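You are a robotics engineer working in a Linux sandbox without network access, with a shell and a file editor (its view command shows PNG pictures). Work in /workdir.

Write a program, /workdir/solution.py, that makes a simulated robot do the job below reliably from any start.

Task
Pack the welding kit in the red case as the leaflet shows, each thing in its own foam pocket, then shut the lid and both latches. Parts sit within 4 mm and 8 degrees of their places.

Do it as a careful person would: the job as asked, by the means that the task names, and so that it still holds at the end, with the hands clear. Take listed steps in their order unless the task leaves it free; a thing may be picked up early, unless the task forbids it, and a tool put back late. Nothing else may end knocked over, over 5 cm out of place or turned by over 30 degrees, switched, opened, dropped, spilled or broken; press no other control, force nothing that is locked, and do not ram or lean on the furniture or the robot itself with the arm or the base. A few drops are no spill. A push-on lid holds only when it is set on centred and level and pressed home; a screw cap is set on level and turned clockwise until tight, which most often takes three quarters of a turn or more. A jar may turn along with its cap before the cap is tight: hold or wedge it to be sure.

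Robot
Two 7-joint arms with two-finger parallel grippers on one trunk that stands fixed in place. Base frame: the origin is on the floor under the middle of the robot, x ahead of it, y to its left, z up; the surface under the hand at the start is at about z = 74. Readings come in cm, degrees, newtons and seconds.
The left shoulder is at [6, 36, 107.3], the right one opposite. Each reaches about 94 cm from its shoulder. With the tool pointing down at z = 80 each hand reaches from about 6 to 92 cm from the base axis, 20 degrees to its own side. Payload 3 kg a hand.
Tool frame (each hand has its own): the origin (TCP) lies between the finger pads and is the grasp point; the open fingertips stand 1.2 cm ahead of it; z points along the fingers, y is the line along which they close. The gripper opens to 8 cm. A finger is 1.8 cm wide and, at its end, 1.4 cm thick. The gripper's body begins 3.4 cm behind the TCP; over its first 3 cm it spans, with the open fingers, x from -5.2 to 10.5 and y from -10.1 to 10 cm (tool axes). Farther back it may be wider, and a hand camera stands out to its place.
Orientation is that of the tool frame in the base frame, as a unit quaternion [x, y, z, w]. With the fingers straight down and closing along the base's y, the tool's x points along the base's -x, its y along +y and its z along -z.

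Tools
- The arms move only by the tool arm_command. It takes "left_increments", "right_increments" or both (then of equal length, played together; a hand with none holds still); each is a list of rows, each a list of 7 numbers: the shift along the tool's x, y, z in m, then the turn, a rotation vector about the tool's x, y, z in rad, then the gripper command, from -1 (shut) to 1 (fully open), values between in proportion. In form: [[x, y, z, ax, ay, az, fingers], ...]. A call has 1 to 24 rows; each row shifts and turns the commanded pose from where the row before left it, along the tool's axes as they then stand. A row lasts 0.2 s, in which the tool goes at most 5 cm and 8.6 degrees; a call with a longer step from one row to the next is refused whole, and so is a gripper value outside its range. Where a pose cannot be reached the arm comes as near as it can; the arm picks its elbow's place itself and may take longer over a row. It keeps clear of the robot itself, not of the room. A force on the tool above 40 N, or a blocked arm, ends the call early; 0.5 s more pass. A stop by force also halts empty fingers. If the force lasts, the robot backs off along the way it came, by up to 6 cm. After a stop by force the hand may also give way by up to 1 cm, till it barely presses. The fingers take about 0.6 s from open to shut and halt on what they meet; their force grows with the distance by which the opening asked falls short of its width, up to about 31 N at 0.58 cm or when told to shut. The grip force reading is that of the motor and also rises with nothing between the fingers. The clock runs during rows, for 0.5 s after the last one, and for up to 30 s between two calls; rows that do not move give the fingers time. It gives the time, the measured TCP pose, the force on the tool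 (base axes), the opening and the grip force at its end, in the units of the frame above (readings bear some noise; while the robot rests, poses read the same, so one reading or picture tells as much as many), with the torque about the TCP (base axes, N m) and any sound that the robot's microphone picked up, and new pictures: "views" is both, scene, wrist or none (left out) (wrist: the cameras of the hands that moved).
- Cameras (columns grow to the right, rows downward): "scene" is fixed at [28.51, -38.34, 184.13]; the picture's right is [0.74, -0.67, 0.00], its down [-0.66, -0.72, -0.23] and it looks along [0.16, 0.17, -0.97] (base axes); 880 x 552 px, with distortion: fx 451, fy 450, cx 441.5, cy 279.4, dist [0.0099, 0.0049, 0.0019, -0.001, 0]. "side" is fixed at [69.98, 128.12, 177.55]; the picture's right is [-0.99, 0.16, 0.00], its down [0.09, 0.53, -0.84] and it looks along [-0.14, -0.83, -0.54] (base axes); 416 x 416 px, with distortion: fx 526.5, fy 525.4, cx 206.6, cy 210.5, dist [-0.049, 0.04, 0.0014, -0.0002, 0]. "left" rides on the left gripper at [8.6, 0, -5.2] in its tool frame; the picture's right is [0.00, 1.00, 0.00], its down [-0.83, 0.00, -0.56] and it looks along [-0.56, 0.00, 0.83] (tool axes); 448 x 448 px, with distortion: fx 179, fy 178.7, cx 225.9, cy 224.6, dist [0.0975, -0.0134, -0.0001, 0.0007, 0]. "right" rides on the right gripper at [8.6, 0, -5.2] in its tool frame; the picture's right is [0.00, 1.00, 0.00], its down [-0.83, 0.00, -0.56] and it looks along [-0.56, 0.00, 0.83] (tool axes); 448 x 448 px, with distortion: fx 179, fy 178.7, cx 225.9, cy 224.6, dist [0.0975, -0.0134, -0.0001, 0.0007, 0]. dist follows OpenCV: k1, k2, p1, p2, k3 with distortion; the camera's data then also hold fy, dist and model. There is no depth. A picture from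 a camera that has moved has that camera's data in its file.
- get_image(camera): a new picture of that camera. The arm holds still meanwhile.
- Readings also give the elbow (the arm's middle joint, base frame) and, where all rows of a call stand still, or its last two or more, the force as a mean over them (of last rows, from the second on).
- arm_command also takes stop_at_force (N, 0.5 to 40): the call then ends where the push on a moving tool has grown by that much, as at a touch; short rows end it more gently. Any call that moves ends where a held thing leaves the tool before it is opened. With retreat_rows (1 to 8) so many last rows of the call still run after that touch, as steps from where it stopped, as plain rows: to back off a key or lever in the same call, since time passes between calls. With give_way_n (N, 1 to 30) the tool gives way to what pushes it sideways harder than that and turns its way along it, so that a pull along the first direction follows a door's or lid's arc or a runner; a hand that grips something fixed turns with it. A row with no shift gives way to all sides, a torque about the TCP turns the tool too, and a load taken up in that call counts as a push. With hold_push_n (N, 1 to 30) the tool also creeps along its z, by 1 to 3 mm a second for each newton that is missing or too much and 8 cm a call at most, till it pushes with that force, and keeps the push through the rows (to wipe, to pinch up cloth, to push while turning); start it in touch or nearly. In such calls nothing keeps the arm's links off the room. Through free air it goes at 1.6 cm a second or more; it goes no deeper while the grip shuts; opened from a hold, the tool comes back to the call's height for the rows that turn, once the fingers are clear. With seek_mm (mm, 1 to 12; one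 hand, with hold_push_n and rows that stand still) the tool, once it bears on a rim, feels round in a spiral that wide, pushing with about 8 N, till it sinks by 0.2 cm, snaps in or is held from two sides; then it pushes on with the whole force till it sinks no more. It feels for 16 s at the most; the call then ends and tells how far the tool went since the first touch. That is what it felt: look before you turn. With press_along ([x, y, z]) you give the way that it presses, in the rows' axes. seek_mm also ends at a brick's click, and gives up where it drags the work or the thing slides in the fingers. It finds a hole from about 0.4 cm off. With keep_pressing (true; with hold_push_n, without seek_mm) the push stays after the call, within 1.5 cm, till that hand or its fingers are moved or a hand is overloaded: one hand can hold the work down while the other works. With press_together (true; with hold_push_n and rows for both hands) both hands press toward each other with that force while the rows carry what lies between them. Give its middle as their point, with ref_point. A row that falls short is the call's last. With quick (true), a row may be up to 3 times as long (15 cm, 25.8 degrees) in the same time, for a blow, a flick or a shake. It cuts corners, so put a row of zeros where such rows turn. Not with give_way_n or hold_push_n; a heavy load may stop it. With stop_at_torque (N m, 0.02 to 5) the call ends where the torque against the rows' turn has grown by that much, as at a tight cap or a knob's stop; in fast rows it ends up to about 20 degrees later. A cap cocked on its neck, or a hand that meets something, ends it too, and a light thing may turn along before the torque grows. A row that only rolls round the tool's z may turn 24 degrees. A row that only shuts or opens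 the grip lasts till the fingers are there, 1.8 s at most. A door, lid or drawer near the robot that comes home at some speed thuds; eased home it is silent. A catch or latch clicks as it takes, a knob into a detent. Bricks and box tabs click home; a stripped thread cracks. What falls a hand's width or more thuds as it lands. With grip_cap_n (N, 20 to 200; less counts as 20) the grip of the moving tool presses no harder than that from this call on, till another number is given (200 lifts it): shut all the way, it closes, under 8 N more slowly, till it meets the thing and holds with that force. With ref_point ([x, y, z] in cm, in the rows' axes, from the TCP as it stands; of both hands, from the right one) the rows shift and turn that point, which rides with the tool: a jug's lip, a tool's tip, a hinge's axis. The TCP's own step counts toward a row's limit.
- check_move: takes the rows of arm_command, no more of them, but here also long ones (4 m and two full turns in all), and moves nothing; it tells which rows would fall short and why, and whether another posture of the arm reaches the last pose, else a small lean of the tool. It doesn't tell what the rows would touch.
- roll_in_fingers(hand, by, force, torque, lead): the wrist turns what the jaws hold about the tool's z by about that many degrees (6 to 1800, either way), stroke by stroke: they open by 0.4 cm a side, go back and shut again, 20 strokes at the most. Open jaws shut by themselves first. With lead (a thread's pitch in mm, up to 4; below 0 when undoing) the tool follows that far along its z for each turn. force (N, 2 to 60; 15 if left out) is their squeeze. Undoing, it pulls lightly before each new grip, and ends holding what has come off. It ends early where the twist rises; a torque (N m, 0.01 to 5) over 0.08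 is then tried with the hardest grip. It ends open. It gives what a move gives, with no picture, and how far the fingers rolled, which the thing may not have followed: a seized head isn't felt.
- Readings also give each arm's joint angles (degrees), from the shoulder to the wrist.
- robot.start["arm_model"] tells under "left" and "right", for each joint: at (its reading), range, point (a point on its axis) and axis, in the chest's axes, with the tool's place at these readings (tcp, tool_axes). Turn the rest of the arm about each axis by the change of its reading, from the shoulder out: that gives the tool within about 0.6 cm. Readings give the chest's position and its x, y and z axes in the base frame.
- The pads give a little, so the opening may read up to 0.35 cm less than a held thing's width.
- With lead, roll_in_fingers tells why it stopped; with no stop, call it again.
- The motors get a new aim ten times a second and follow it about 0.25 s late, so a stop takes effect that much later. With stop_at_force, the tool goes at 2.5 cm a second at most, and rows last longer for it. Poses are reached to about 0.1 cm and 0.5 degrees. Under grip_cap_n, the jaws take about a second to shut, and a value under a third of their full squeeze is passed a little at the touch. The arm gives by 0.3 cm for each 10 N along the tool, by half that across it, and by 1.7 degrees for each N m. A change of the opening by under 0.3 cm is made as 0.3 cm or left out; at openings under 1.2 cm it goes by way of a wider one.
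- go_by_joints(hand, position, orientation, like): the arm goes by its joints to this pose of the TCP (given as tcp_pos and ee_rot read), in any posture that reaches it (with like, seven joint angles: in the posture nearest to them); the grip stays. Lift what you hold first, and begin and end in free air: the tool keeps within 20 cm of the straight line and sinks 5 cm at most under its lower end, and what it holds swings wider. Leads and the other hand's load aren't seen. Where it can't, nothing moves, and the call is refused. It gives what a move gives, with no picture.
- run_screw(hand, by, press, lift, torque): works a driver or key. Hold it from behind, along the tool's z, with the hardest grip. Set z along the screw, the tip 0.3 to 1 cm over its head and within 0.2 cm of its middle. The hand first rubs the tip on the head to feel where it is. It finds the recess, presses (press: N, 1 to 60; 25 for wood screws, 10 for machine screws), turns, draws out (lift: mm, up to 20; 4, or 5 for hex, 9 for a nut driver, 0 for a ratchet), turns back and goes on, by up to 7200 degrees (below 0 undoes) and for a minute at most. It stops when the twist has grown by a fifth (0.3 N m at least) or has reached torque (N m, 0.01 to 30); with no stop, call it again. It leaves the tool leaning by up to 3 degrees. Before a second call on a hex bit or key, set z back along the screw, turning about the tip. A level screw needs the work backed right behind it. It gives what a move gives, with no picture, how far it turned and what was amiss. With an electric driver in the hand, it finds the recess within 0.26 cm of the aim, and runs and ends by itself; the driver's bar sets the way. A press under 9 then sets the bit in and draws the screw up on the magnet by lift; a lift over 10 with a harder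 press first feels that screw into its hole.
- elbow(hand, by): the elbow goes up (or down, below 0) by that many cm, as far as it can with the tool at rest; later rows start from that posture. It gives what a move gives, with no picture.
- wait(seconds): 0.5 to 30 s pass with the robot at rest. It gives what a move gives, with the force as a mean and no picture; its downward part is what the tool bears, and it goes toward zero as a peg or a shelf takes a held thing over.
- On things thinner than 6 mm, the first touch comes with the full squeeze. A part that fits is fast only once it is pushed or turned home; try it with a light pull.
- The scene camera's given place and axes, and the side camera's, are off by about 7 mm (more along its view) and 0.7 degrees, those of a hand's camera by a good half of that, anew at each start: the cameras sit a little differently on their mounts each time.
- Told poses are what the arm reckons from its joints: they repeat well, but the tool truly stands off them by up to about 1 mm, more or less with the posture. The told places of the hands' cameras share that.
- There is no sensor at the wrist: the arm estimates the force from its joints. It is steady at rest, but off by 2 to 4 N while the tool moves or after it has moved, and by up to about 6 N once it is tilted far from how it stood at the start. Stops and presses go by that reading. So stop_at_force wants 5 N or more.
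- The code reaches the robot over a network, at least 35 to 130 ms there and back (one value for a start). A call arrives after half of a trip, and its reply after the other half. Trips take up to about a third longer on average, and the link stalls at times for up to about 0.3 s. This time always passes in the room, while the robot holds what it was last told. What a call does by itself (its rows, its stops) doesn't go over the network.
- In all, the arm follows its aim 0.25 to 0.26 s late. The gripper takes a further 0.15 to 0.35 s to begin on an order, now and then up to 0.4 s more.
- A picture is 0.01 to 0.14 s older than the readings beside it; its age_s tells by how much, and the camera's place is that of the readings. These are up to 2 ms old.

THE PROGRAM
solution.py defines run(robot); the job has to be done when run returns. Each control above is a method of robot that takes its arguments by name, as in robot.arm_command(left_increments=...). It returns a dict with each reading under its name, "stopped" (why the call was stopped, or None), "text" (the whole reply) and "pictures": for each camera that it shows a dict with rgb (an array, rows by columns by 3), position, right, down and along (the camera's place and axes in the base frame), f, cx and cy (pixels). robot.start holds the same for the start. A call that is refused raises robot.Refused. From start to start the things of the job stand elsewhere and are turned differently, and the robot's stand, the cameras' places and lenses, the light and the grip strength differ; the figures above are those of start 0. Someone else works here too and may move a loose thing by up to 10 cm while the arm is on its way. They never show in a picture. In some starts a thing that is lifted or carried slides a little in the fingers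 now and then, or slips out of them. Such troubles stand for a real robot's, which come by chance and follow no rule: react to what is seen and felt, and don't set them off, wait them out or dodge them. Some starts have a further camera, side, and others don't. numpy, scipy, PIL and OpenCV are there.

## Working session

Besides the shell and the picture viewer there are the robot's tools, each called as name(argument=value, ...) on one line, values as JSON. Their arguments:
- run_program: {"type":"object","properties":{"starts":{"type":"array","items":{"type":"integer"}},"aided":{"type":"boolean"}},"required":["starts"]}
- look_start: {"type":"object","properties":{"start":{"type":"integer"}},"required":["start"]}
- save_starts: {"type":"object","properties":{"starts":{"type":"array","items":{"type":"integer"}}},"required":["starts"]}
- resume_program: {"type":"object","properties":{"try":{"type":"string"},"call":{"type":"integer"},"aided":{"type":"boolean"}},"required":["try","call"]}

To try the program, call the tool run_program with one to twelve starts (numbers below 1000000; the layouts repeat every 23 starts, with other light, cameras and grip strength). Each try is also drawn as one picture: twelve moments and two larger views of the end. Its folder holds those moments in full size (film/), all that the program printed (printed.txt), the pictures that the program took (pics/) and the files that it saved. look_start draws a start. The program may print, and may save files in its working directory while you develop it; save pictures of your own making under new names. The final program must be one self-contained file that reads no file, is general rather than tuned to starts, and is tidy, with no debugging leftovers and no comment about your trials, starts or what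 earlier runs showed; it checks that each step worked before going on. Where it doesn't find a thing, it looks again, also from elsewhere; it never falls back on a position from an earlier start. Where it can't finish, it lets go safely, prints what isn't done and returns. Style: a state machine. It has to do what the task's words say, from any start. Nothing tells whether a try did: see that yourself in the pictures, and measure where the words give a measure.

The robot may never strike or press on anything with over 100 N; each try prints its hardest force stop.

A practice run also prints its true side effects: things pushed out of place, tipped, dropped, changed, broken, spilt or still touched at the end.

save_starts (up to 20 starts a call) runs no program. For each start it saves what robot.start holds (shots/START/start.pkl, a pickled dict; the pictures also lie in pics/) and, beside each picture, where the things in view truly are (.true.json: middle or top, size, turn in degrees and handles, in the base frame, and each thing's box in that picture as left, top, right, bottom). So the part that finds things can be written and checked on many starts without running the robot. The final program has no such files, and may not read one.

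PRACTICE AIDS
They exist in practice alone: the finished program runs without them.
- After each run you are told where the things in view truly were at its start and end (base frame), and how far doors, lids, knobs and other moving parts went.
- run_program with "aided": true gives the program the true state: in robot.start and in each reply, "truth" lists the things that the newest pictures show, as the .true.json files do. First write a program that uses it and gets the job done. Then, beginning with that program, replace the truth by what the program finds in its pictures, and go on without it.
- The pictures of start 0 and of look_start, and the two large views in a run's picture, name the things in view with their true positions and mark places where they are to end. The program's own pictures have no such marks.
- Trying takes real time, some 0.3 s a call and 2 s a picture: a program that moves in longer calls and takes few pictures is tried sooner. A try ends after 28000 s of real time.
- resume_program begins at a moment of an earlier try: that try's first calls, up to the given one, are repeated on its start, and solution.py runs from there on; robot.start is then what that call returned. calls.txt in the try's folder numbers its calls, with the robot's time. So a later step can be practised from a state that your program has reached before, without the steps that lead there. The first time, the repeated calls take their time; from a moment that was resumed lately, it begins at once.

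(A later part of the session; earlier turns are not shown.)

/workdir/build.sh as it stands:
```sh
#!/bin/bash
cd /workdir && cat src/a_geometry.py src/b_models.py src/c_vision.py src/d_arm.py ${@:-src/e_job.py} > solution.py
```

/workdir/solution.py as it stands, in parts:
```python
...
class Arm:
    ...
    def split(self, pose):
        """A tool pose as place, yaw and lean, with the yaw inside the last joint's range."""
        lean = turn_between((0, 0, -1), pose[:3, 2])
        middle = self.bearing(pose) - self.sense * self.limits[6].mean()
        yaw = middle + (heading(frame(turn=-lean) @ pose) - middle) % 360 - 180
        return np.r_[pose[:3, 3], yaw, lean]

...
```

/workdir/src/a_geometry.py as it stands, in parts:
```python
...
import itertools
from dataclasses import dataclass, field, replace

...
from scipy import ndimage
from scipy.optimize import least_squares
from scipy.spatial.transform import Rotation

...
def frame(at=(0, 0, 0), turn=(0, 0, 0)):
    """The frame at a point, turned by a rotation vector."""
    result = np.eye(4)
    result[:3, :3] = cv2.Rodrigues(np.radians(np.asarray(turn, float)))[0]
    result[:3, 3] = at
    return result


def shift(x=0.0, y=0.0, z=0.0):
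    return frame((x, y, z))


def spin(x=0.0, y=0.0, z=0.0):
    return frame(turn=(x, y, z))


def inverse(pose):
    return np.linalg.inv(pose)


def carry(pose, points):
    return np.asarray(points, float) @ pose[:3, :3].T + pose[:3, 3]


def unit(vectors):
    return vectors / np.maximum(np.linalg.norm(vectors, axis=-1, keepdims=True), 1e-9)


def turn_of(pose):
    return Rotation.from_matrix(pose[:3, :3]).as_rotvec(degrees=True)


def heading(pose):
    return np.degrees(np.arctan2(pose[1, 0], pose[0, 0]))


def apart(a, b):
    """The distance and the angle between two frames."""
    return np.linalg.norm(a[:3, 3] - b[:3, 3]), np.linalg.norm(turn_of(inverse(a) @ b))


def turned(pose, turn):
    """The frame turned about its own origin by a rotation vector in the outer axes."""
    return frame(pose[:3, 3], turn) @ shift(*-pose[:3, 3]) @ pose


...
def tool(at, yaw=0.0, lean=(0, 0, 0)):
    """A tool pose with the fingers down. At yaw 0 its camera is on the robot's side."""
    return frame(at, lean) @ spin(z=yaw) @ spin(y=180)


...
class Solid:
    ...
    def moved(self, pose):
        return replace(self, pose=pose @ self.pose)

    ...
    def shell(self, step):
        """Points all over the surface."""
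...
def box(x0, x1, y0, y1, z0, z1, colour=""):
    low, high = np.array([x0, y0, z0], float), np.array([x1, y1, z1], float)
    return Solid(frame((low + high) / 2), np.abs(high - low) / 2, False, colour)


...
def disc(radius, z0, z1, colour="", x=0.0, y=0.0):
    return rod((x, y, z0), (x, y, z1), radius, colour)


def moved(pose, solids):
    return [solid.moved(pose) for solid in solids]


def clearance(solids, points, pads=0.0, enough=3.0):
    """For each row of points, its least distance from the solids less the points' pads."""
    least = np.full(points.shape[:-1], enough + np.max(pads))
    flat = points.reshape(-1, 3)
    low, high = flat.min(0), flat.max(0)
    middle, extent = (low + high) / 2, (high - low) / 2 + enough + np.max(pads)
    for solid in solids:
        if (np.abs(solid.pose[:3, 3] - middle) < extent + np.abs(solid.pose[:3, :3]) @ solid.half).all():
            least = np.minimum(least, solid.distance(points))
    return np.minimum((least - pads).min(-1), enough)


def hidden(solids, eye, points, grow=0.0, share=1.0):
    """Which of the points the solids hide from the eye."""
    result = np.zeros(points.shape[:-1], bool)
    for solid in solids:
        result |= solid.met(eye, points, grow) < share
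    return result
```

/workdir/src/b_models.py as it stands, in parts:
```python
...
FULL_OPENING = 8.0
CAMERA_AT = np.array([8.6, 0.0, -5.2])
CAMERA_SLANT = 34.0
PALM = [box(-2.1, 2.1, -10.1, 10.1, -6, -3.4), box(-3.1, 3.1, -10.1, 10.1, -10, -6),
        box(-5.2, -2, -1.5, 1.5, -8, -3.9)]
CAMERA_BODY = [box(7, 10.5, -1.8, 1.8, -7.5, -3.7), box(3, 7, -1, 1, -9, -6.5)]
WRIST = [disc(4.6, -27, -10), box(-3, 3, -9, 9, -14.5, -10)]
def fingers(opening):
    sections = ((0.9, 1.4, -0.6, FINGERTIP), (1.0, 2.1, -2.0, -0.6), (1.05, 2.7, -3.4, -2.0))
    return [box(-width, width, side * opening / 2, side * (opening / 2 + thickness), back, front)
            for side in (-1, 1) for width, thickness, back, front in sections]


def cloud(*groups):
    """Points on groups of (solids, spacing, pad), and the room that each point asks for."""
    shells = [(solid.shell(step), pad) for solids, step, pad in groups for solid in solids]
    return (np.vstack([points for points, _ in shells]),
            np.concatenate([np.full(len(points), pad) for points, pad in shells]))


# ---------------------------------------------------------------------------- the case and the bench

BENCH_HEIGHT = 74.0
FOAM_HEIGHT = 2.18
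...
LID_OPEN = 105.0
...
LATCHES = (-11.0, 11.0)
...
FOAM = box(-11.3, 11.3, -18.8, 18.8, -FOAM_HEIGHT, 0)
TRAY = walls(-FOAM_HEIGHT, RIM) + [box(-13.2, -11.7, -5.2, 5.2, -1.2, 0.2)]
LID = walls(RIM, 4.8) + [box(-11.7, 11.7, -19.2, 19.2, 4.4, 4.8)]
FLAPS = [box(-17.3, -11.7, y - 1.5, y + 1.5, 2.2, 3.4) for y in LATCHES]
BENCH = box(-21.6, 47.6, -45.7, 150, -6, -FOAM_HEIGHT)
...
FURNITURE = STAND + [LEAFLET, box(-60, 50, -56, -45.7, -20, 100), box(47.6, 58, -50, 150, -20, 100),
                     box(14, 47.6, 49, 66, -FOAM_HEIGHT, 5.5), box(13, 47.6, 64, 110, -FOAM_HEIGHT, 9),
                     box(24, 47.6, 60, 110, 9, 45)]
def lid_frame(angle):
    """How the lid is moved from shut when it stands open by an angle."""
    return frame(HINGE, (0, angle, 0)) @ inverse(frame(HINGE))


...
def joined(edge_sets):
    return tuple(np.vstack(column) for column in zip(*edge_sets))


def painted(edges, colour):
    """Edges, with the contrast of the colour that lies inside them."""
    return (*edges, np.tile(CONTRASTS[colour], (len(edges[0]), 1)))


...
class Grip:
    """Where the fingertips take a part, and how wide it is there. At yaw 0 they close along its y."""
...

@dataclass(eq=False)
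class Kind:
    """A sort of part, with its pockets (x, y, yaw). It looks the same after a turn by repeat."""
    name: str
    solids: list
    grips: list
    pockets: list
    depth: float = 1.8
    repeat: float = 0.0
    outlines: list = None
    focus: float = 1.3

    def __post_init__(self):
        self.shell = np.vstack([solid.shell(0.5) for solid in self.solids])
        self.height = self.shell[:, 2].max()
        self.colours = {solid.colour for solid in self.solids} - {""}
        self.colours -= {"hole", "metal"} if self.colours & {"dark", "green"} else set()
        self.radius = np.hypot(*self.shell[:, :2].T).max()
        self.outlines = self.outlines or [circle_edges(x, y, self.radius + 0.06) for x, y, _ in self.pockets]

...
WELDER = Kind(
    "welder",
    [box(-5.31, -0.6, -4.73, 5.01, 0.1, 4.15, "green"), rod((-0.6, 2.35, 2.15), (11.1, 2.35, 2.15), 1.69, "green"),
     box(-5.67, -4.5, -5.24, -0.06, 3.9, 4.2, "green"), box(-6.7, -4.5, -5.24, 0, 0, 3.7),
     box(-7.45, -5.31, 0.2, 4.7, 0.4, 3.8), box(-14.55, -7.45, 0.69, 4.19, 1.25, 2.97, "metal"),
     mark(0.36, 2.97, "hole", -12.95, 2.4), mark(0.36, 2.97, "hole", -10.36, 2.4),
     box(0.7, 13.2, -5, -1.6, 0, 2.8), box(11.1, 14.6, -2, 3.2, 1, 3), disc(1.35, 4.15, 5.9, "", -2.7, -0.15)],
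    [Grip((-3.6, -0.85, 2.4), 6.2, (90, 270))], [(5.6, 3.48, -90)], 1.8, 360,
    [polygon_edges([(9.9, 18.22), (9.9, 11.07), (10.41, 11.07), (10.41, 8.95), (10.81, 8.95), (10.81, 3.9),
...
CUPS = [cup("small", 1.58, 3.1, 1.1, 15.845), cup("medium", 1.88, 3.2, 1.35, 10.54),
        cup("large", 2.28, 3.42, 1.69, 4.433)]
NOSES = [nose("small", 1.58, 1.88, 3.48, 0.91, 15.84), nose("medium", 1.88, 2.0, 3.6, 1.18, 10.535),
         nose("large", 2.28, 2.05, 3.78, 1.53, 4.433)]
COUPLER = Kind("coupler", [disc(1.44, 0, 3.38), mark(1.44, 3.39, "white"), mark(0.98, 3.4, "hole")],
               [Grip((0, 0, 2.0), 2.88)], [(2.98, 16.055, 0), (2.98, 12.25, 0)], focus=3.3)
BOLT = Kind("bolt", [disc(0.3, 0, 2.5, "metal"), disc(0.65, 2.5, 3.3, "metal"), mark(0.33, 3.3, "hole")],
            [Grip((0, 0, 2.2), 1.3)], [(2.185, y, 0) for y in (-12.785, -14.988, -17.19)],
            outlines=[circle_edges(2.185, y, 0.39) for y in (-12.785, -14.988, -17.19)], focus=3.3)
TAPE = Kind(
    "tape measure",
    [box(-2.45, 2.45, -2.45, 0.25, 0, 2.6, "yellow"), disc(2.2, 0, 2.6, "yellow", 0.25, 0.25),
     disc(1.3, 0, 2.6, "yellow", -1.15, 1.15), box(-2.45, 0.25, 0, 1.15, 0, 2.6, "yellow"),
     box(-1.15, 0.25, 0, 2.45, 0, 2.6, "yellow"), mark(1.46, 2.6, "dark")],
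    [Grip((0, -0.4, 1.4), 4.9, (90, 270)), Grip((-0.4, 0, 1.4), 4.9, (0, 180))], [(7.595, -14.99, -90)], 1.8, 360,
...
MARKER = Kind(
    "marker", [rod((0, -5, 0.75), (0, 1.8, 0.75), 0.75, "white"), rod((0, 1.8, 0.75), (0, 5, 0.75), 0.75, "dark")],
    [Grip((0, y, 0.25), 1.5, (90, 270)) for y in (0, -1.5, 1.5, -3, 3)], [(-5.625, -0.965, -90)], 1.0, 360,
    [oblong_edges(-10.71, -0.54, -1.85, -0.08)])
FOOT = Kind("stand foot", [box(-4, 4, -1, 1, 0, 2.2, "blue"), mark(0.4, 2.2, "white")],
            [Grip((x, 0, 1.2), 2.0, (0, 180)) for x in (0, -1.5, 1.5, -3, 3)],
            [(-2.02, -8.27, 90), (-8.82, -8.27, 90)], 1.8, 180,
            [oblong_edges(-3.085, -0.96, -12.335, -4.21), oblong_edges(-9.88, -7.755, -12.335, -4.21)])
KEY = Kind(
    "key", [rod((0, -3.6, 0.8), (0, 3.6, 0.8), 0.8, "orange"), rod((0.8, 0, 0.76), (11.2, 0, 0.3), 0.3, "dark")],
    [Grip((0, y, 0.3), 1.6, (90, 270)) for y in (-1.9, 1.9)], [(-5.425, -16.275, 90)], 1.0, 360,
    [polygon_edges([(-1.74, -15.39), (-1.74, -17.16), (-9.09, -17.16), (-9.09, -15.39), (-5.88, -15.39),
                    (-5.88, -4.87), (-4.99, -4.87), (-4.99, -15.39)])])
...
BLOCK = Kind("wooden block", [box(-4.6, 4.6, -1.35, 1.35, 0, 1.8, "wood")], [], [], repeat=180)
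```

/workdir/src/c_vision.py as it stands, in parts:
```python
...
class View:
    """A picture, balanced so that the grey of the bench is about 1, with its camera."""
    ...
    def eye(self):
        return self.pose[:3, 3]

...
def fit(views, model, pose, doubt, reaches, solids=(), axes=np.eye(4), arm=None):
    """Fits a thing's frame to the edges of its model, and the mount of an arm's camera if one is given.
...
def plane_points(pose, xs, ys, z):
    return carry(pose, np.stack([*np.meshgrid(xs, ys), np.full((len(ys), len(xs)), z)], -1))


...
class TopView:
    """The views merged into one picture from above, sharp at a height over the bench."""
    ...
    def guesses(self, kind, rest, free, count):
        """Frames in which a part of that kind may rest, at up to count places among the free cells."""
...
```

View /workdir/tmp/m.png

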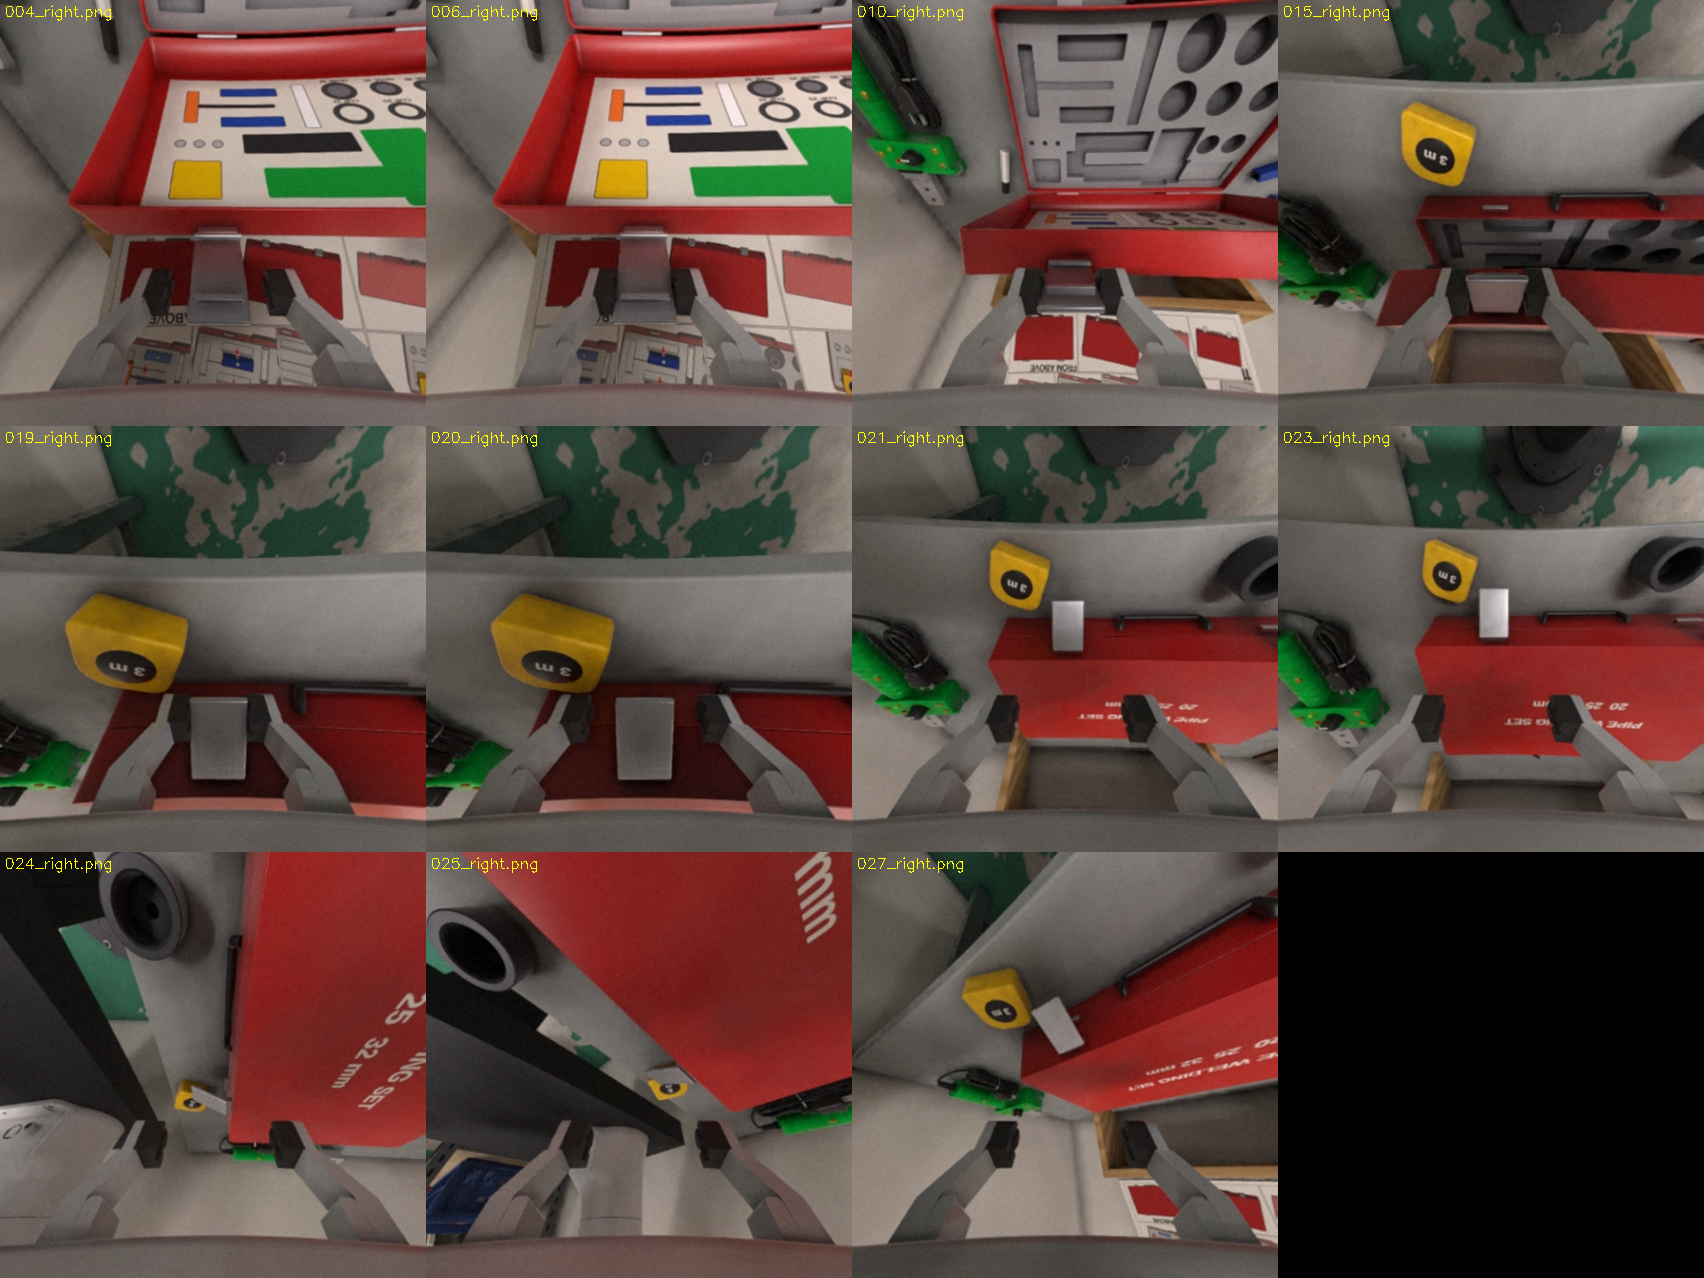

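```bash
cd /workdir && python3 - <<'E'
p='src/a_geometry.py'
s=open(p).read()
a=s.index('def clearance'); b=s.index('def hidden')
s=s[:a]+'''def clearance(solids, poses, points, enough):
    """For each pose, how far the points that ride on it stay from the solids, up to enough."""
    least = np.full(len(poses), float(enough))
    middle = (points.min(0) + points.max(0)) / 2
    reach = np.linalg.norm(points - middle, axis=1).max()
    middles = poses[:, :3, :3] @ middle + poses[:, :3, 3]
    for solid in solids:
        near = (solid.distance(middles) - reach < least) & (least > -0.5)
        if near.any():
            at = points @ poses[near, :3, :3].transpose(0, 2, 1) + poses[near, None, :3, 3]
            least[near] = np.minimum(least[near], solid.distance(at).min(1))
    return least


def distance(solids, points):
    """How far each point is from the nearest of the solids."""
    return np.min([solid.distance(points) for solid in solids], axis=0)


def cloud(solids, step):
    return np.vstack([solid.shell(step) for solid in solids])


'''+s[b:]
s=s.replace('''def apart(a, b):''','''def slant(pose):
    """The angle between a frame's z and the vertical, up or down."""
    return np.degrees(np.arccos(min(1.0, abs(pose[2, 2]))))


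def apart(a, b):''')
s=s.replace("from scipy.optimize import least_squares\n","from scipy.sparse.csgraph import dijkstra\n").replace("from dataclasses import dataclass, field, replace","from dataclasses import dataclass, replace\nfrom enum import Enum, auto")
open(p,'w').write(s)

p='src/b_models.py'
s=open(p).read()
a=s.index('def cloud('); b=s.index('# ---------------------------------------------------------------------------- the case and')
s=s[:a]+s[b:]
s=s.replace("np.vstack([solid.shell(0.5) for solid in self.solids])","cloud(self.solids, 0.6)")
s=s.replace("Grip((-3.6, -0.85, 2.4), 6.2,","Grip((-3.65, -0.8, 2.4), 6.1,")
s+='''

@dataclass(eq=False)
class Pocket:
    """A pocket in the foam: the frame of its part in the case's, and the edges of its mouth."""
    kind: Kind
    pose: np.ndarray
    edges: tuple


POCKETS = [Pocket(kind, frame((x, y, -kind.depth), (0, 0, yaw)), painted(outline, "dark"))
           for kind in KIT for (x, y, yaw), outline in zip(kind.pockets, kind.outlines)]
'''
open(p,'w').write(s)
E
cat > src/d_arm.py <<'E'


# ---------------------------------------------------------------------------- the arms

class Setback(Exception):
    """A step did not work out as planned."""


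@dataclass
class Load:
    """A part in the fingers, with its frame in the tool's and the width at which it is held."""
    kind: Kind
    pose: np.ndarray
    width: float


class Arm:
    """One arm: its readings, its kinematics with the elbow up, and its moves."""

    BODY = [(cloud(PALM, 1.4), 0.4), (cloud(CAMERA_BODY, 1.2), 0.4), (cloud(WRIST, 2.2), 0.9)]
    ELBOW_PLAY = np.array([0.5, 0.5, 1, 1, 1, 1.5, 1.5, 1.5, 1.5, 1.5, 1])
    JOINT_MARGINS = np.array([[10, -10], [8, -8], [0, 0], [32, -6], [20, -20], [47, 0], [12, -12]])

    def __init__(self, robot, side):
        self.robot, self.side = robot, side
        model = robot.start["arm_model"][side]
        chest = frame(robot.start["chest position"])
        chest[:3, :3] = np.transpose(robot.start["chest axes"])
        self.rest_angles = np.array(model["at"], float)
        self.limits = np.array(model["range"], float) + self.JOINT_MARGINS
        self.pivots = carry(chest, model["point"])
        self.axes = unit(np.array(model["axis"]) @ chest[:3, :3].T)
        self.shoulder, self.sense = self.pivots[0], np.sign(self.axes[0, 2])
        self.column = disc(11, -35, 8).moved(frame(self.shoulder))
        self.parking = tool(self.shoulder + (32, 0, 20))
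        self.mount = np.eye(4)
        self.load = None
        self.read(robot.start)
        self.rest_pose = self.aim = self.pose
        self.opening = min(self.width, FULL_OPENING)

    def read(self, reply):
        self.reply = reply
        self.pose = frame(reply[self.side + "_tcp_pos"],
                          Rotation.from_quat(reply[self.side + "_ee_rot"]).as_rotvec(degrees=True))
        self.width = reply[self.side + "_width"]
        self.force = np.array(reply[self.side + "_contact_force"], float)
        self.angles = np.array(reply[self.side + "_joint angles"], float)

    # Kinematics

    def chain(self, angles):
        """The joints' points and axes and the tool's pose, for each row of joint angles."""
        motion = np.tile(np.eye(4), (len(angles), 1, 1))
        pivots, axes = [], []
        for pivot, axis, change in zip(self.pivots, self.axes, np.radians(angles - self.rest_angles).T):
            pivots.append(motion[:, :3, :3] @ pivot + motion[:, :3, 3])
            axes.append(motion[:, :3, :3] @ axis)
            step = np.tile(np.eye(4), (len(angles), 1, 1))
            step[:, :3, :3] = Rotation.from_rotvec(change[:, None] * axis).as_matrix()
            step[:, :3, 3] = pivot - step[:, :3, :3] @ pivot
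            motion = motion @ step
        return np.stack(pivots, 1), np.stack(axes, 1), motion @ self.rest_pose

    def postures(self, poses):
        """The joint angles for each pose, and whether the arm reaches it well inside its ranges."""
        poses, free = np.array(poses), [0, 1, 3, 4, 5, 6]
        wrists = poses[:, :3, 3] - 21 * poses[:, :3, 2] - self.shoulder
        bearing = np.degrees(np.arctan2(wrists[:, 1], wrists[:, 0]))
        yaw = np.degrees(np.arctan2(-poses[:, 0, 1] - poses[:, 1, 0], poses[:, 1, 1] - poses[:, 0, 0]))
        middle = self.limits[6].mean()
        angles = np.tile([0.0, 0, 0, 125, 0, 55, 0], (len(poses), 1))
        angles[:, 0] = self.sense * bearing
        angles[:, 6] = middle + (self.sense * (bearing - yaw) - middle + 180) % 360 - 180
        for _ in range(12):
            pivots, axes, reached = self.chain(angles)
            twist = Rotation.from_matrix(poses[:, :3, :3] @ reached[:, :3, :3].transpose(0, 2, 1)).as_rotvec()
            miss = np.c_[(poses - reached)[:, :3, 3] / 30, twist]
            slopes = np.concatenate([np.cross(axes, reached[:, None, :3, 3] - pivots) / 30, axes], 2)[:, free]
            change = np.linalg.solve(slopes @ slopes.transpose(0, 2, 1) + 1e-3 * np.eye(6), slopes @ miss[..., None])
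            angles[:, free] += np.degrees(np.clip(change[..., 0], -0.5, 0.5))
        inside = ((angles >= self.limits[:, 0]) & (angles <= self.limits[:, 1])).all(1)
        return angles, inside & (np.abs(miss).max(1) < 0.002)

    def links(self, angles):
        """Balls that cover the links: their middles for each row of joint angles, and their radii."""
        pivots, axes, _ = self.chain(angles)
        wrist, inward, back = pivots[:, 5], axes[:, 5] * self.sense, unit(pivots[:, 3] - pivots[:, 5])
        back = axes[:, 4] * np.sign((axes[:, 4] * back).sum(1, keepdims=True))
        balls = [(wrist + along * back + aside * inward, radius) for along, aside, radius in (
            (0, 1, 5.5), (0, 7.5, 5.8), (7, 7.5, 5.5), (14, 5, 6.5), (21, 1.5, 7), (29, 0, 7), (36, 0, 7.5))]
        balls += [(pivots[:, 3] + aside * axes[:, 3], 7.5) for aside in (-5, 5)]
        balls += [(pivots[:, 2], 7.5), ((pivots[:, 2] + pivots[:, 0]) / 2, 7)]
        return np.stack([middle for middle, _ in balls], 1), np.array([radius for _, radius in balls])

    def room_in(self, angles, solids, opening, load=None, enough=1.5):
        """How much room the arm has to spare in each posture; below zero if it touches."""
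        middles, radii = self.links(angles)
        poses = self.chain(angles)[2]
        spare = np.minimum((distance(solids, middles) - radii - self.ELBOW_PLAY).min(1), enough)
        clouds = [(cloud(fingers(opening), 0.5), 0.0)] + self.BODY
        for points, pad in clouds + ([(carry(load.pose, load.kind.shell), 0.0)] if load else []):
            free = spare > -0.5
            spare[free] = np.minimum(spare[free],
                                     clearance(solids + [self.column], poses[free], points, enough + pad) - pad)
        return spare

    def room(self, poses, solids, opening, load=None, enough=1.5):
        """How much room the arm has to spare at each pose; far below zero where it cannot reach."""
        _, first, same = np.unique(np.round(poses, 3) + 0.0, axis=0, return_index=True, return_inverse=True)
        angles, reachable = self.postures(np.array(poses)[first])
        spare = np.full(len(first), -99.0)
        if reachable.any():
            spare[reachable] = self.room_in(angles[reachable], solids, opening, load, enough)
        return spare[same.ravel()]

    def solids(self, pose=None):
        """The arm as an obstacle, where it is or with its tool at a pose."""
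        middles, radii = self.links(self.angles[None] if pose is None else self.postures([pose])[0])
        hand = PALM + CAMERA_BODY + WRIST + fingers(self.width)
        hand += moved(self.load.pose, self.load.kind.solids) if self.load else []
        return (moved(self.pose if pose is None else pose, hand) + [self.column]
                + [disc(r + 1, -r, r).moved(frame(middle)) for middle, r in zip(middles[0], radii)])

    # Moves

    def command(self, rows, **options):
        self.read(self.robot.arm_command(**{self.side + "_increments": rows}, **options))
        return self.reply["stopped"]

    def row(self, step=np.eye(4)):
        return [*map(float, step[:3, 3] / 100), *map(float, np.radians(turn_of(step))),
                float(np.clip(2 * self.opening / FULL_OPENING - 1, -1, 1))]

    def travel(self, *goals, step=2.0, turn=4.0, **options):
        """Goes straight through the poses, in rows of at most step and turn. Tells whether it was stopped."""
        poses = [self.aim]
        for goal in goals:
            start, change = poses[-1], inverse(poses[-1]) @ goal
            count = max(1, int(np.ceil(max(np.divide(apart(start, goal), (step, turn))) - 1e-6)))
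            poses += [start @ frame(change[:3, 3] * share, turn_of(change) * share)
                      for share in np.arange(1, count + 1) / count]
        rows = [self.row(inverse(a) @ b) for a, b in zip(poses, poses[1:])]
        for first in range(0, len(rows), 24):
            if self.command(rows[first:first + 24], **options):
                self.aim = self.pose
                return True
        self.aim = poses[-1]
        return False

    def move(self, *goals, **options):
        """Goes straight through the poses, where nothing should be in the way."""
        self.travel(*goals, **options)
        self.check_arrival()

    def swing(self, pose, angles):
        """Goes by the joints to a pose in a posture."""
        self.read(self.robot.go_by_joints(hand=self.side, position=pose[:3, 3].tolist(), like=angles.tolist(),
                                          orientation=Rotation.from_matrix(pose[:3, :3]).as_quat().tolist()))
        self.aim = pose
        self.check_arrival()

    def check_arrival(self):
        far, angle = apart(self.pose, self.aim)
        if self.reply["stopped"] or far > 1.0 or angle > 4:
            self.aim = self.pose
            raise Setback(f"the {self.side} arm did not get through ({self.reply['stopped'] or 'out of reach'})")

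    def grip(self, opening, squeeze=200):
        self.opening = float(np.clip(opening, 0, FULL_OPENING))
        self.command([self.row()] * 4, grip_cap_n=squeeze)

    def look(self):
        self.command([self.row()], views="wrist")
        cover = PALM + fingers(self.width)
        return View(self.reply["pictures"][self.side], self, moved(self.pose, cover))
E
cat > src/e_plan.py <<'E'


# ---------------------------------------------------------------------------- what is known

@dataclass(eq=False)
class Part:
    """A thing that lies loose, and the views in which it was last seen from near by."""
    kind: Kind
    pose: np.ndarray
    views: tuple = ()

    @property
    def solids(self):
        return moved(self.pose, self.kind.solids)


class Scene:
    """The case with its lid, the furniture round it, and the things that are loose or packed."""

    def __init__(self, case):
        self.case = self.bench = case
        self.lid = LID_OPEN
        self.loose = []
        self.packed = {}

    def fixtures(self, lid=None, flaps=FLAPS):
        lid = lid_frame(self.lid if lid is None else lid)
        return moved(self.bench, [BENCH] + FURNITURE) + moved(self.case, [FOAM] + TRAY + moved(lid, LID + flaps))

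    def things(self, without=None):
        return ([solid for part in self.loose if part is not without for solid in part.solids]
                + [solid for pocket, pose in self.packed.items() for solid in moved(self.case @ pose, pocket.kind.solids)])

    def empty_pockets(self):
        return [pocket for pocket in POCKETS if pocket not in self.packed]

    def missing(self, kind):
        """How many parts of a kind are neither packed nor found."""
        wanted = sum(pocket.kind is kind for pocket in self.empty_pockets()) if kind.pockets else 1
        return wanted - sum(part.kind is kind for part in self.loose)

    def fit_case(self, views, reaches, arm=None, solids=()):
        """Fits the case's frame to the mouths of the empty pockets."""
        edges = joined([pocket.edges for pocket in self.empty_pockets()])
        level = frame(self.case[:3, 3], (0, 0, heading(self.case)))
        return fit(views, lambda eye: edges, level, (1, 1, 0.1, 0.08, 0.08, 2), reaches,
                   moved(self.case, TRAY) + self.things() + list(solids), arm=arm)

    def fit_part(self, views, part, reaches=(6, 4, 2.5, 1.5, 1.5)):
        doubt = (0.5, 0.5, 0.05 if len(views) > 1 else 0.01, 0.05, 0.05, 8)
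        near = [view for view in views if np.linalg.norm(view.eye - part.pose[:3, 3]) < 30 + part.kind.radius]
        reaches = (12, 9, *reaches) if part.kind is WELDER else reaches
        return fit(near, part.kind.edges, part.pose, doubt, reaches, self.fixtures()[1:] + self.things(part))

    def detect(self, views):
        """Looks in the views for the things that are missing, the plainest first."""
        solids = moved(self.bench, FURNITURE) + moved(self.case, TRAY + moved(lid_frame(self.lid), LID))
        tops = {}
        for group in ([WELDER], [BLOCK], [TAPE], [FOOT], [KEY], [MARKER], [COUPLER], CUPS + NOSES, [BOLT]):
            wanted, finds = sum(self.missing(kind) for kind in group), []
            if not wanted:
                continue
            focus = group[0].focus
            top = tops[focus] = tops.get(focus) or TopView(views, self.bench, focus, solids)
            low = top.points[top.seen] * (1, 1, 0) + (0, 0, BENCH_HEIGHT + 1.5)
            free = top.seen.copy()
            free[top.seen] = distance(moved(self.case, [FOAM]) + self.things(), low) > 0.8
            for kind in group:
                for pose in top.guesses(kind, np.eye(4), free, 3 + wanted * (3 if kind is BOLT else 1)):
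                    found = self.fit_part(views, Part(kind, pose), (5, 3, 1.5))
                    finds.append((found.agreement * found.count / (found.count + 20), Part(kind, found.pose)))
            settled = []
            for score, part in sorted(finds, key=lambda find: -find[0]):
                if score > 0.45 and all(apart(part.pose, other.pose)[0] > part.kind.radius for other in settled):
                    settled.append(part)
                    if self.missing(part.kind) > 0:
                        self.loose.append(part)


# ---------------------------------------------------------------------------- planning

@dataclass
class Grasp:
    """The tool's frame in a part's. With a skew, the closing fingers turn the part into line."""
    pose: np.ndarray
    width: float
    cost: float
    skew: float = 0.0

    def on(self, pose):
        at = pose @ self.pose
        return frame(carry(at, (0, 0, 0.7)), (0, 0, self.skew)) @ shift(*-carry(at, (0, 0, 0.7))) @ at

    @property
    def span(self):
        skew = np.radians(abs(self.skew))
        return self.width / np.cos(skew) + 1.8 * np.tan(skew)


@dataclass
class LidHold:
    """An arm holds the lid by a latch, with a tilt that changes from open to low."""
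    arm: Arm
    latch: float
    tilts: tuple
    low: float

    def pose(self, case, angle):
        at = carry(lid_frame(angle), (-16.2, self.latch, 2.55))
        return case @ tool(at) @ spin(y=np.interp(angle, (self.low, LID_OPEN), self.tilts))

    def arc(self, case, start, end, step=2.5):
        return [self.pose(case, angle) for angle in np.linspace(start, end, int(abs(end - start) / step) + 2)]


@dataclass
class Pick:
    arm: Arm
    part: Part
    grasp: Grasp
    opening: float
    hold: LidHold = None


def grasps(kind, tilts, skews=(0,)):
    result = []
    for grip, tilt, skew in itertools.product(kind.grips, tilts, skews):
        rise = 0.5 * np.cos(np.radians(tilt)) + 0.9 * abs(np.sin(np.radians(tilt)))
        cost = 0.08 * abs(tilt) + 0.08 * abs(skew) + 0.4 * np.hypot(*grip.at[:2])
        result += [Grasp(tool(np.add(grip.at, (0, 0, rise)), yaw) @ spin(y=tilt) @ shift(z=-0.7), grip.width, cost, skew)
                   for yaw in grip.yaws if kind.repeat or not skew]
    return result


def way_out(pose):
    """The poses by which the tool leaves a grasp on the bench: a little up, then back along itself."""
    lifted = shift(z=1.0) @ pose
    return [lifted, lifted @ shift(z=4.2 / pose[2, 2])]


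class Planner:
    """Finds routes, viewpoints, grasps and resting places that the arms can take without touching."""

    TILTS = ((0,), (-10, 10), (-20, 20), (-30, 30), (-40, 40))
    PLACE_HOVER = 4.3

    def __init__(self, scene, arms):
        self.scene, self.arms = scene, arms
        self.chance = np.random.default_rng(0)
        self.whim = 0.0

    def other(self, arm):
        return self.arms[arm is self.arms[0]]

    def jitter(self, count):
        """Random costs, so that a step that has failed is planned differently."""
        return self.whim * self.chance.random(count)

    def obstacles(self, arm, hold=None, without=None):
        """What is in an arm's way while the other one is parked or holds the lid."""
        other = self.other(arm)
        pose = hold.pose(self.scene.case, hold.low) if hold else other.parking
        return self.scene.fixtures(hold.low if hold else LID_OPEN) + self.scene.things(without) + other.solids(pose)

    def route(self, arm, goal):
        """The poses and postures through which the arm can swing to the goal."""
        blanket = box(-21.6, 47.6, -45.7, 150, -FOAM_HEIGHT, 1.3).moved(self.scene.bench)
        solids = self.scene.fixtures() + self.scene.things() + self.other(arm).solids() + [blanket]
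        ends, opening = [arm.aim, goal], max(arm.opening, arm.width)
        nodes = ends + [end @ shift(z=-back) for end in ends for back in (7, 15)]
        for end, facing, up, back in itertools.product(ends, ends, (4, 10, 20), (0, 14)):
            nodes.append(shift(*(end[:3, 3] - facing[:3, 3] + (-back, 0, up))) @ facing)
        for _ in range(3):
            path = self.search(arm, np.array(nodes), solids, opening)
            if path:
                return path
            for end, facing in self.chance.integers(2, size=(30, 2)):
                at = ends[end][:3, 3] + self.chance.uniform((-30, -25, -5), (10, 25, 30))
                nodes.append(frame(at - ends[facing][:3, 3]) @ turned(ends[facing], self.chance.normal(0, (10, 10, 40))))
        raise Setback(f"the {arm.side} arm has no clear way")

    @staticmethod
    def search(arm, nodes, solids, opening):
        """The cheapest clear path from the first node to the second; legs are checked as they are needed."""
        angles, usable = arm.postures(nodes)
        angles[0] = arm.angles
        rooms = arm.room_in(angles, solids, opening, arm.load)
        usable = np.r_[True, usable[1], (usable & (rooms > 0.5))[2:]]
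        turns = np.abs(angles[:, None] - angles) @ (1, 1, 1, 1, 0.4, 0.4, 0.25)
        lengths = np.linalg.norm(nodes[:, None, :3, 3] - nodes[:, :3, 3], axis=-1)
        costs, clear = (4 + lengths + 0.1 * turns) * usable * usable[:, None], set()
        for _ in range(60):
            before = dijkstra(costs, indices=1, return_predecessors=True)[1]
            if before[0] < 0:
                return None
            path = [0]
            while path[-1] != 1:
                path.append(before[path[-1]])
            for a, b in zip(path, path[1:]):
                if (a, b) not in clear:
                    leg = np.linspace(angles[a], angles[b], 3 + int(max(turns[a, b] / 3, lengths[a, b] / 1.5)))
                    if arm.room_in(leg, solids, opening, arm.load).min() < min(1.0, rooms[a], rooms[b]) - 0.2:
                        costs[a, b] = costs[b, a] = 0
                        break
                    clear.add((a, b))
            else:
                stops = []
                for a, b in zip(path, path[1:]):
                    leg = np.linspace(angles[a], angles[b], 2 + int(max(turns[a, b] / 90, lengths[a, b] / 35)))[1:]
                    stops += zip([*arm.chain(leg)[2][:-1], nodes[b]], leg)
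                return stops
        return None

    def viewpoint(self, arms, target, far, hold=None, facing=None, oblique=0.0):
        """An arm and a pose from which its camera sees a point from about so far and so oblique."""
        poses, costs = [], []
        for yaw, tilt, up, scale in itertools.product(range(0, 360, 30), (0, 20, -20), (0, 17, 34), (1, 1.35)):
            pose = tool((0, 0, 0), yaw) @ spin(y=tilt)
            way = (pose @ spin(y=up - CAMERA_SLANT))[:3, 2]
            poses.append(shift(*(target - way * far * scale - pose[:3, :3] @ CAMERA_AT)) @ pose)
            costs.append(abs(CAMERA_SLANT - up - tilt - oblique) + 0.6 * abs(tilt) + 0.2 * up + 60 * (scale - 1))
        best = (np.inf, None, None)
        for arm in arms:
            solids = self.obstacles(arm, hold)
            totals = (np.array(costs) + 10 * self.jitter(len(costs)) + 0.3 * np.linalg.norm(target - arm.shoulder)
                      + [0.15 * apart(pose, arm.aim if facing is None else facing)[1] for pose in poses])
            for batch in np.array_split(np.argsort(totals), 6):
                rooms = arm.room([poses[k] for k in batch], solids, FULL_OPENING)
                good = [k for k, room in zip(batch, rooms) if room > 1.2 and poses[k][2, 3] > BENCH_HEIGHT + 6
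                        and not hidden(solids, carry(poses[k], CAMERA_AT), target[None] + (0, 0, 1), 0, 0.75).any()]
                if good:
                    best = min(best, (totals[good[0]], arm, poses[good[0]]), key=lambda option: option[0])
                    break
        if best[1] is None:
            raise Setback("no camera gets a view of that place")
        return best[1:]

    def insertions(self, arm, options, pocket):
        """For each grasp: the cost of packing with it, and the part's frame in the pocket's as it is let go."""
        kind, solids = pocket.kind, self.obstacles(arm)
        turns = [spin(z=yaw) for yaw in np.arange(0, 360, kind.repeat or 15)]
        seats = np.array([[self.scene.case @ pocket.pose @ turn @ grasp.pose for turn in turns] for grasp in options])
        opening = max(grasp.width for grasp in options) + 0.5
        costs, heights = np.full(seats.shape[:2], np.inf), np.zeros(seats.shape[:2])
        untried = arm.room(shift(z=kind.depth + self.PLACE_HOVER) @ seats.reshape(-1, 4, 4), solids,
                           opening).reshape(costs.shape) > 0.4
        for height in np.arange(0, kind.depth - 0.3, 0.15):
            if untried.any():
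                rooms = arm.room(shift(z=height) @ seats[untried], solids, opening, enough=0.3)
                costs[untried] = np.where(rooms > 0.08, 4 * height + 5 * (0.3 - rooms), np.inf)
                heights[untried] = height
                untried &= np.isinf(costs)
        costs += self.jitter(costs.shape) + [[0.004 * apart(seat, tool(seat[:3, 3]))[1] for seat in row] for row in seats]
        return [(row.min(), shift(z=height[row.argmin()]) @ turns[row.argmin()]) for row, height in zip(costs, heights)]

    def pickups(self, arm, options, pose, solids):
        """For each grasp: the cost of taking a part at a pose with it, and how wide to open for that."""
        at = np.array([grasp.on(pose) for grasp in options])
        spans = np.array([grasp.span for grasp in options])
        costs, openings = np.full(len(at), np.inf), np.zeros(len(at))
        for span, play in itertools.product(np.unique(spans), (1.2, 0.6)):
            chosen, opening = np.flatnonzero((spans == span) & np.isinf(costs)), span + play
            if len(chosen) and opening <= FULL_OPENING:
                rooms = arm.room(at[chosen], solids, opening, enough=0.4)
                chosen, rooms = chosen[rooms > 0.1], rooms[rooms > 0.1]
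                for k, room in zip(chosen, rooms):
                    costs[k], openings[k] = options[k].cost + 4 * (0.4 - room) + (1.2 - play) * 2, opening
                if len(chosen):
                    ways = np.array([[(lifted + hover) / 2, hover] for lifted, hover in map(way_out, at[chosen])])
                    blocked = arm.room(ways.reshape(-1, 4, 4), solids, opening).reshape(-1, 2) < (0.15, 0.4)
                    costs[chosen[blocked.any(1)]] = np.inf
        costs += [0.004 * apart(p, tool(p[:3, 3]))[1] + 0.04 * np.linalg.norm(p[:3, 3] - arm.shoulder) for p in at]
        return costs + self.jitter(len(at)), openings

    def picks(self, part, pocket, options, holds):
        """The ways to pick a part, as (cost of the pick, cost of packing it at once, the pick)."""
        result = []
        for hold in holds:
            for arm in [self.other(hold.arm)] if hold else self.arms:
                costs, openings = self.pickups(arm, options, part.pose, self.obstacles(arm, hold, part))
                good = np.flatnonzero(np.isfinite(costs))
                if len(good):
                    result += [(costs[k], cost, Pick(arm, part, options[k], openings[k], hold)) for k, (cost, _)
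                               in zip(good, self.insertions(arm, [options[k] for k in good], pocket))]
        return result

    def pick(self, part, pocket, held=None):
        """The best way to pick a part: with the lid open if that can be, and so that it can go straight in."""
        tiers = [grasps(part.kind, tilts) for tilts in self.TILTS]
        skewed = grasps(part.kind, range(-40, 41, 10), (-55, -40, -20, 20, 40, 55))
        for lowered, groups in ((False, tiers), (True, tiers), (False, [skewed]), (True, [skewed])):
            holds = ([held] if held else []) + self.lid_holds() if lowered else [None]
            found = []
            for options in filter(None, groups):
                found += self.picks(part, pocket, options, holds)
                direct = [way for way in found if np.isfinite(way[1])]
                if direct:
                    return min(direct, key=lambda way: way[0] + way[1] - 3 * (way[2].hold is held))[2]
            for _, _, pick in sorted(found, key=lambda way: way[0])[:4]:
                load = Load(part.kind, inverse(pick.grasp.pose), pick.grasp.width)
                if self.resting_place(pick.arm, load, pocket, part.pose, pick.hold, part) is not None:
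                    return pick
        return None

    def resting_place(self, arm, load, pocket, near, hold=None, without=None):
        """A frame on the bench at which the load can be set down, to be packed from there."""
        scene, kind = self.scene, load.kind
        options = grasps(kind, (0, -10, 10) if kind.repeat else (0,))
        packing = {hand: [grasp for grasp, (cost, _) in zip(options, self.insertions(hand, options, pocket))
                          if np.isfinite(cost)] for hand in self.arms}
        spots = plane_points(scene.bench, np.arange(-18, 25, 2.0), np.arange(-42, 48, 2.0), -FOAM_HEIGHT).reshape(-1, 3)
        things = scene.fixtures(LID_OPEN)[1:] + scene.things(without)
        spots = spots[distance(things, spots + (0, 0, 1.5)) > 3]
        turns = np.array([spin(z=yaw) for yaw in range(0, 360, 15 if kind.repeat else 45)])
        poses = (np.array([frame(spot) for spot in spots])[:, None] @ turns).reshape(-1, 4, 4)
        edge = box(-40, -21.6, -60, 150, -5, 5).moved(scene.bench)
        rooms = clearance(things + [edge], poses, cloud(kind.solids, 1.5), 4)
        costs = 0.04 * np.linalg.norm((poses - near)[:, :3, 3], axis=1) - rooms + self.jitter(len(poses))
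        poses = poses[np.argsort(costs)][np.sort(costs) < np.inf][rooms[np.argsort(costs)] > 1.0]
        held = Grasp(inverse(load.pose), load.width, 0)
        for batch in np.array_split(poses[:1200], 12):
            batch = batch[arm.room(batch @ held.pose, self.obstacles(arm, hold, without), load.width + 1.2) > 0.1] \
                if len(batch) else batch
            for pose in batch[::3]:
                if (np.isfinite(self.pickups(arm, [held], pose, self.obstacles(arm, hold, without))[0][0])
                        and any(np.isfinite(self.pickups(hand, choice, pose, self.obstacles(hand, None, without))[0]).any()
                                for hand, choice in packing.items() if choice)):
                    return pose
        return None

    def lid_holds(self, lows=(22, 30, 40)):
        """For each arm that can, its best way of taking the lid down to one of these angles."""
        scene, holds = self.scene, []
        for arm in self.arms:
            choices = itertools.product(lows, LATCHES, (0, -15, 15, 30), (-10, -25, -40, -55))
            for low, latch, *tilts in sorted(choices, key=lambda c: (
                    c[0] - 1.5 * c[1] * np.sign(arm.shoulder[1]) + 0.4 * abs(c[2]) + 0.2 * abs(c[3]))):
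                hold, angles = LidHold(arm, latch, tuple(tilts), low), np.linspace(low, LID_OPEN, 6)
                poses = [hold.pose(scene.case, angle) for angle in angles]
                if arm.postures(poses + [poses[-1] @ shift(z=-4)])[1].all() and all(
                        arm.room([pose], scene.fixtures(angle, []) + scene.things(), 5)[0] > 0.3
                        for pose, angle in zip(poses, angles)):
                    holds.append(hold)
                    break
        return holds
E
cat > tmp/feas.py <<'E'
import sys; sys.path.insert(0,'/workdir/tmp')
from show import *
import time
np.set_printoptions(suppress=True,precision=1)
L=pickle.load(open('/workdir/tmp/layouts.pkl','rb'))
class R: pass
def kind_of(n):
    for k in S.KIT:
        if k.name in n: return k
def setup(k):
    r=R(); r.start=pickle.load(open(f'/workdir/shots/{k}/start.pkl','rb')); arms=[S.Arm(r,'right'),S.Arm(r,'left')]
    c=L[k]['case']; sc=S.Scene(S.frame((c[0,3],c[1,3],76.18),(0,0,S.heading(c))))
    for t in L[k]['things']:
        kd=kind_of(t['name']); p=S.frame((*t['centre'][:2],74),(0,0,t['yaw']))
        if kd is S.KEY: p=p@S.shift(x=-5.2)
        sc.loose.append(S.Part(kd,p))
    return sc,arms,S.Planner(sc,arms)
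def yaw(p): return np.degrees(np.arctan2(-p[0,1]-p[1,0],p[1,1]-p[0,0]))*-1
if __name__=='__main__':
  for k in map(int,sys.argv[1:]):
    sc,arms,pl=setup(k); t0=time.time()
    out=[f"L{k} holds "+' '.join(f"{h.arm.side[0]}{h.latch:.0f}{h.tilts}{h.low}" for h in pl.lid_holds())+' shut '+' '.join(f"{h.arm.side[0]}{h.latch:.0f}{h.tilts}" for h in pl.lid_holds((0,)))]
    for pocket in S.POCKETS:
        ps=[p for p in sc.loose if p.kind is pocket.kind]
        if not ps: continue
        p=ps[0]; t=time.time(); pk=pl.pick(p,pocket); uv=S.carry(S.inverse(sc.case),p.pose[:3,3])
        nm=''.join(w[:3] for w in p.kind.name.split()[:2])
        if pk is None: out.append(f"!!{nm}({uv[0]:.0f},{uv[1]:.0f},{S.heading(p.pose):.0f})")
        else:
            c,rel=pl.insertions(pk.arm,[pk.grasp],pocket)[0]; sl=S.slant(pk.grasp.pose)
            if pk.hold or sl>1 or not np.isfinite(c) or pk.grasp.skew or k==12: out.append(f"{nm}({uv[0]:.0f},{uv[1]:.0f}):{pk.arm.side[0]}"+(' lid' if pk.hold else '')+(f' t{sl:.0f}' if sl>1 else '')+(f' s{pk.grasp.skew}' if pk.grasp.skew else '')+(' RELAY' if not np.isfinite(c) else f' h{rel[2,3]:.1f}')+f' {time.time()-t:.0f}s')
        sc.loose.remove(p); sc.packed[pocket]=pocket.pose
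    print(' | '.join(out),round(time.time()-t0),flush=True)
E
./build.sh src/e_plan.py; timeout 550 python3 tmp/feas.py 12 7 9
```

```text
L12 holds r-11(15, -10)22 l11(0, -10)22 shut l-11(0, -25) | wel(2,-36):r h0.0 0s | smacup(-0,26):r h0.0 1s | medcup(19,12):l lid h0.0 2s | larcup(-18,6):r t10 h0.0 1s | smanos(-0,36):r h0.0 1s | mednos(-17,24):r h0.0 1s | larnos(-17,32):r h0.1 1s | cou(22,46):l t10 h0.0 1s | cou(7,43):l h0.0 1s | bol(-7,24):r h0.3 0s | bol(4,36):l h0.0 1s | bol(-17,42):r t10 h0.0 1s | !!tapmea(-18,-16,-111) | !!mar(9,-24,-103) | stafoo(8,29):l h0.8 1s | !!stafoo(17,36,-97) 307
```

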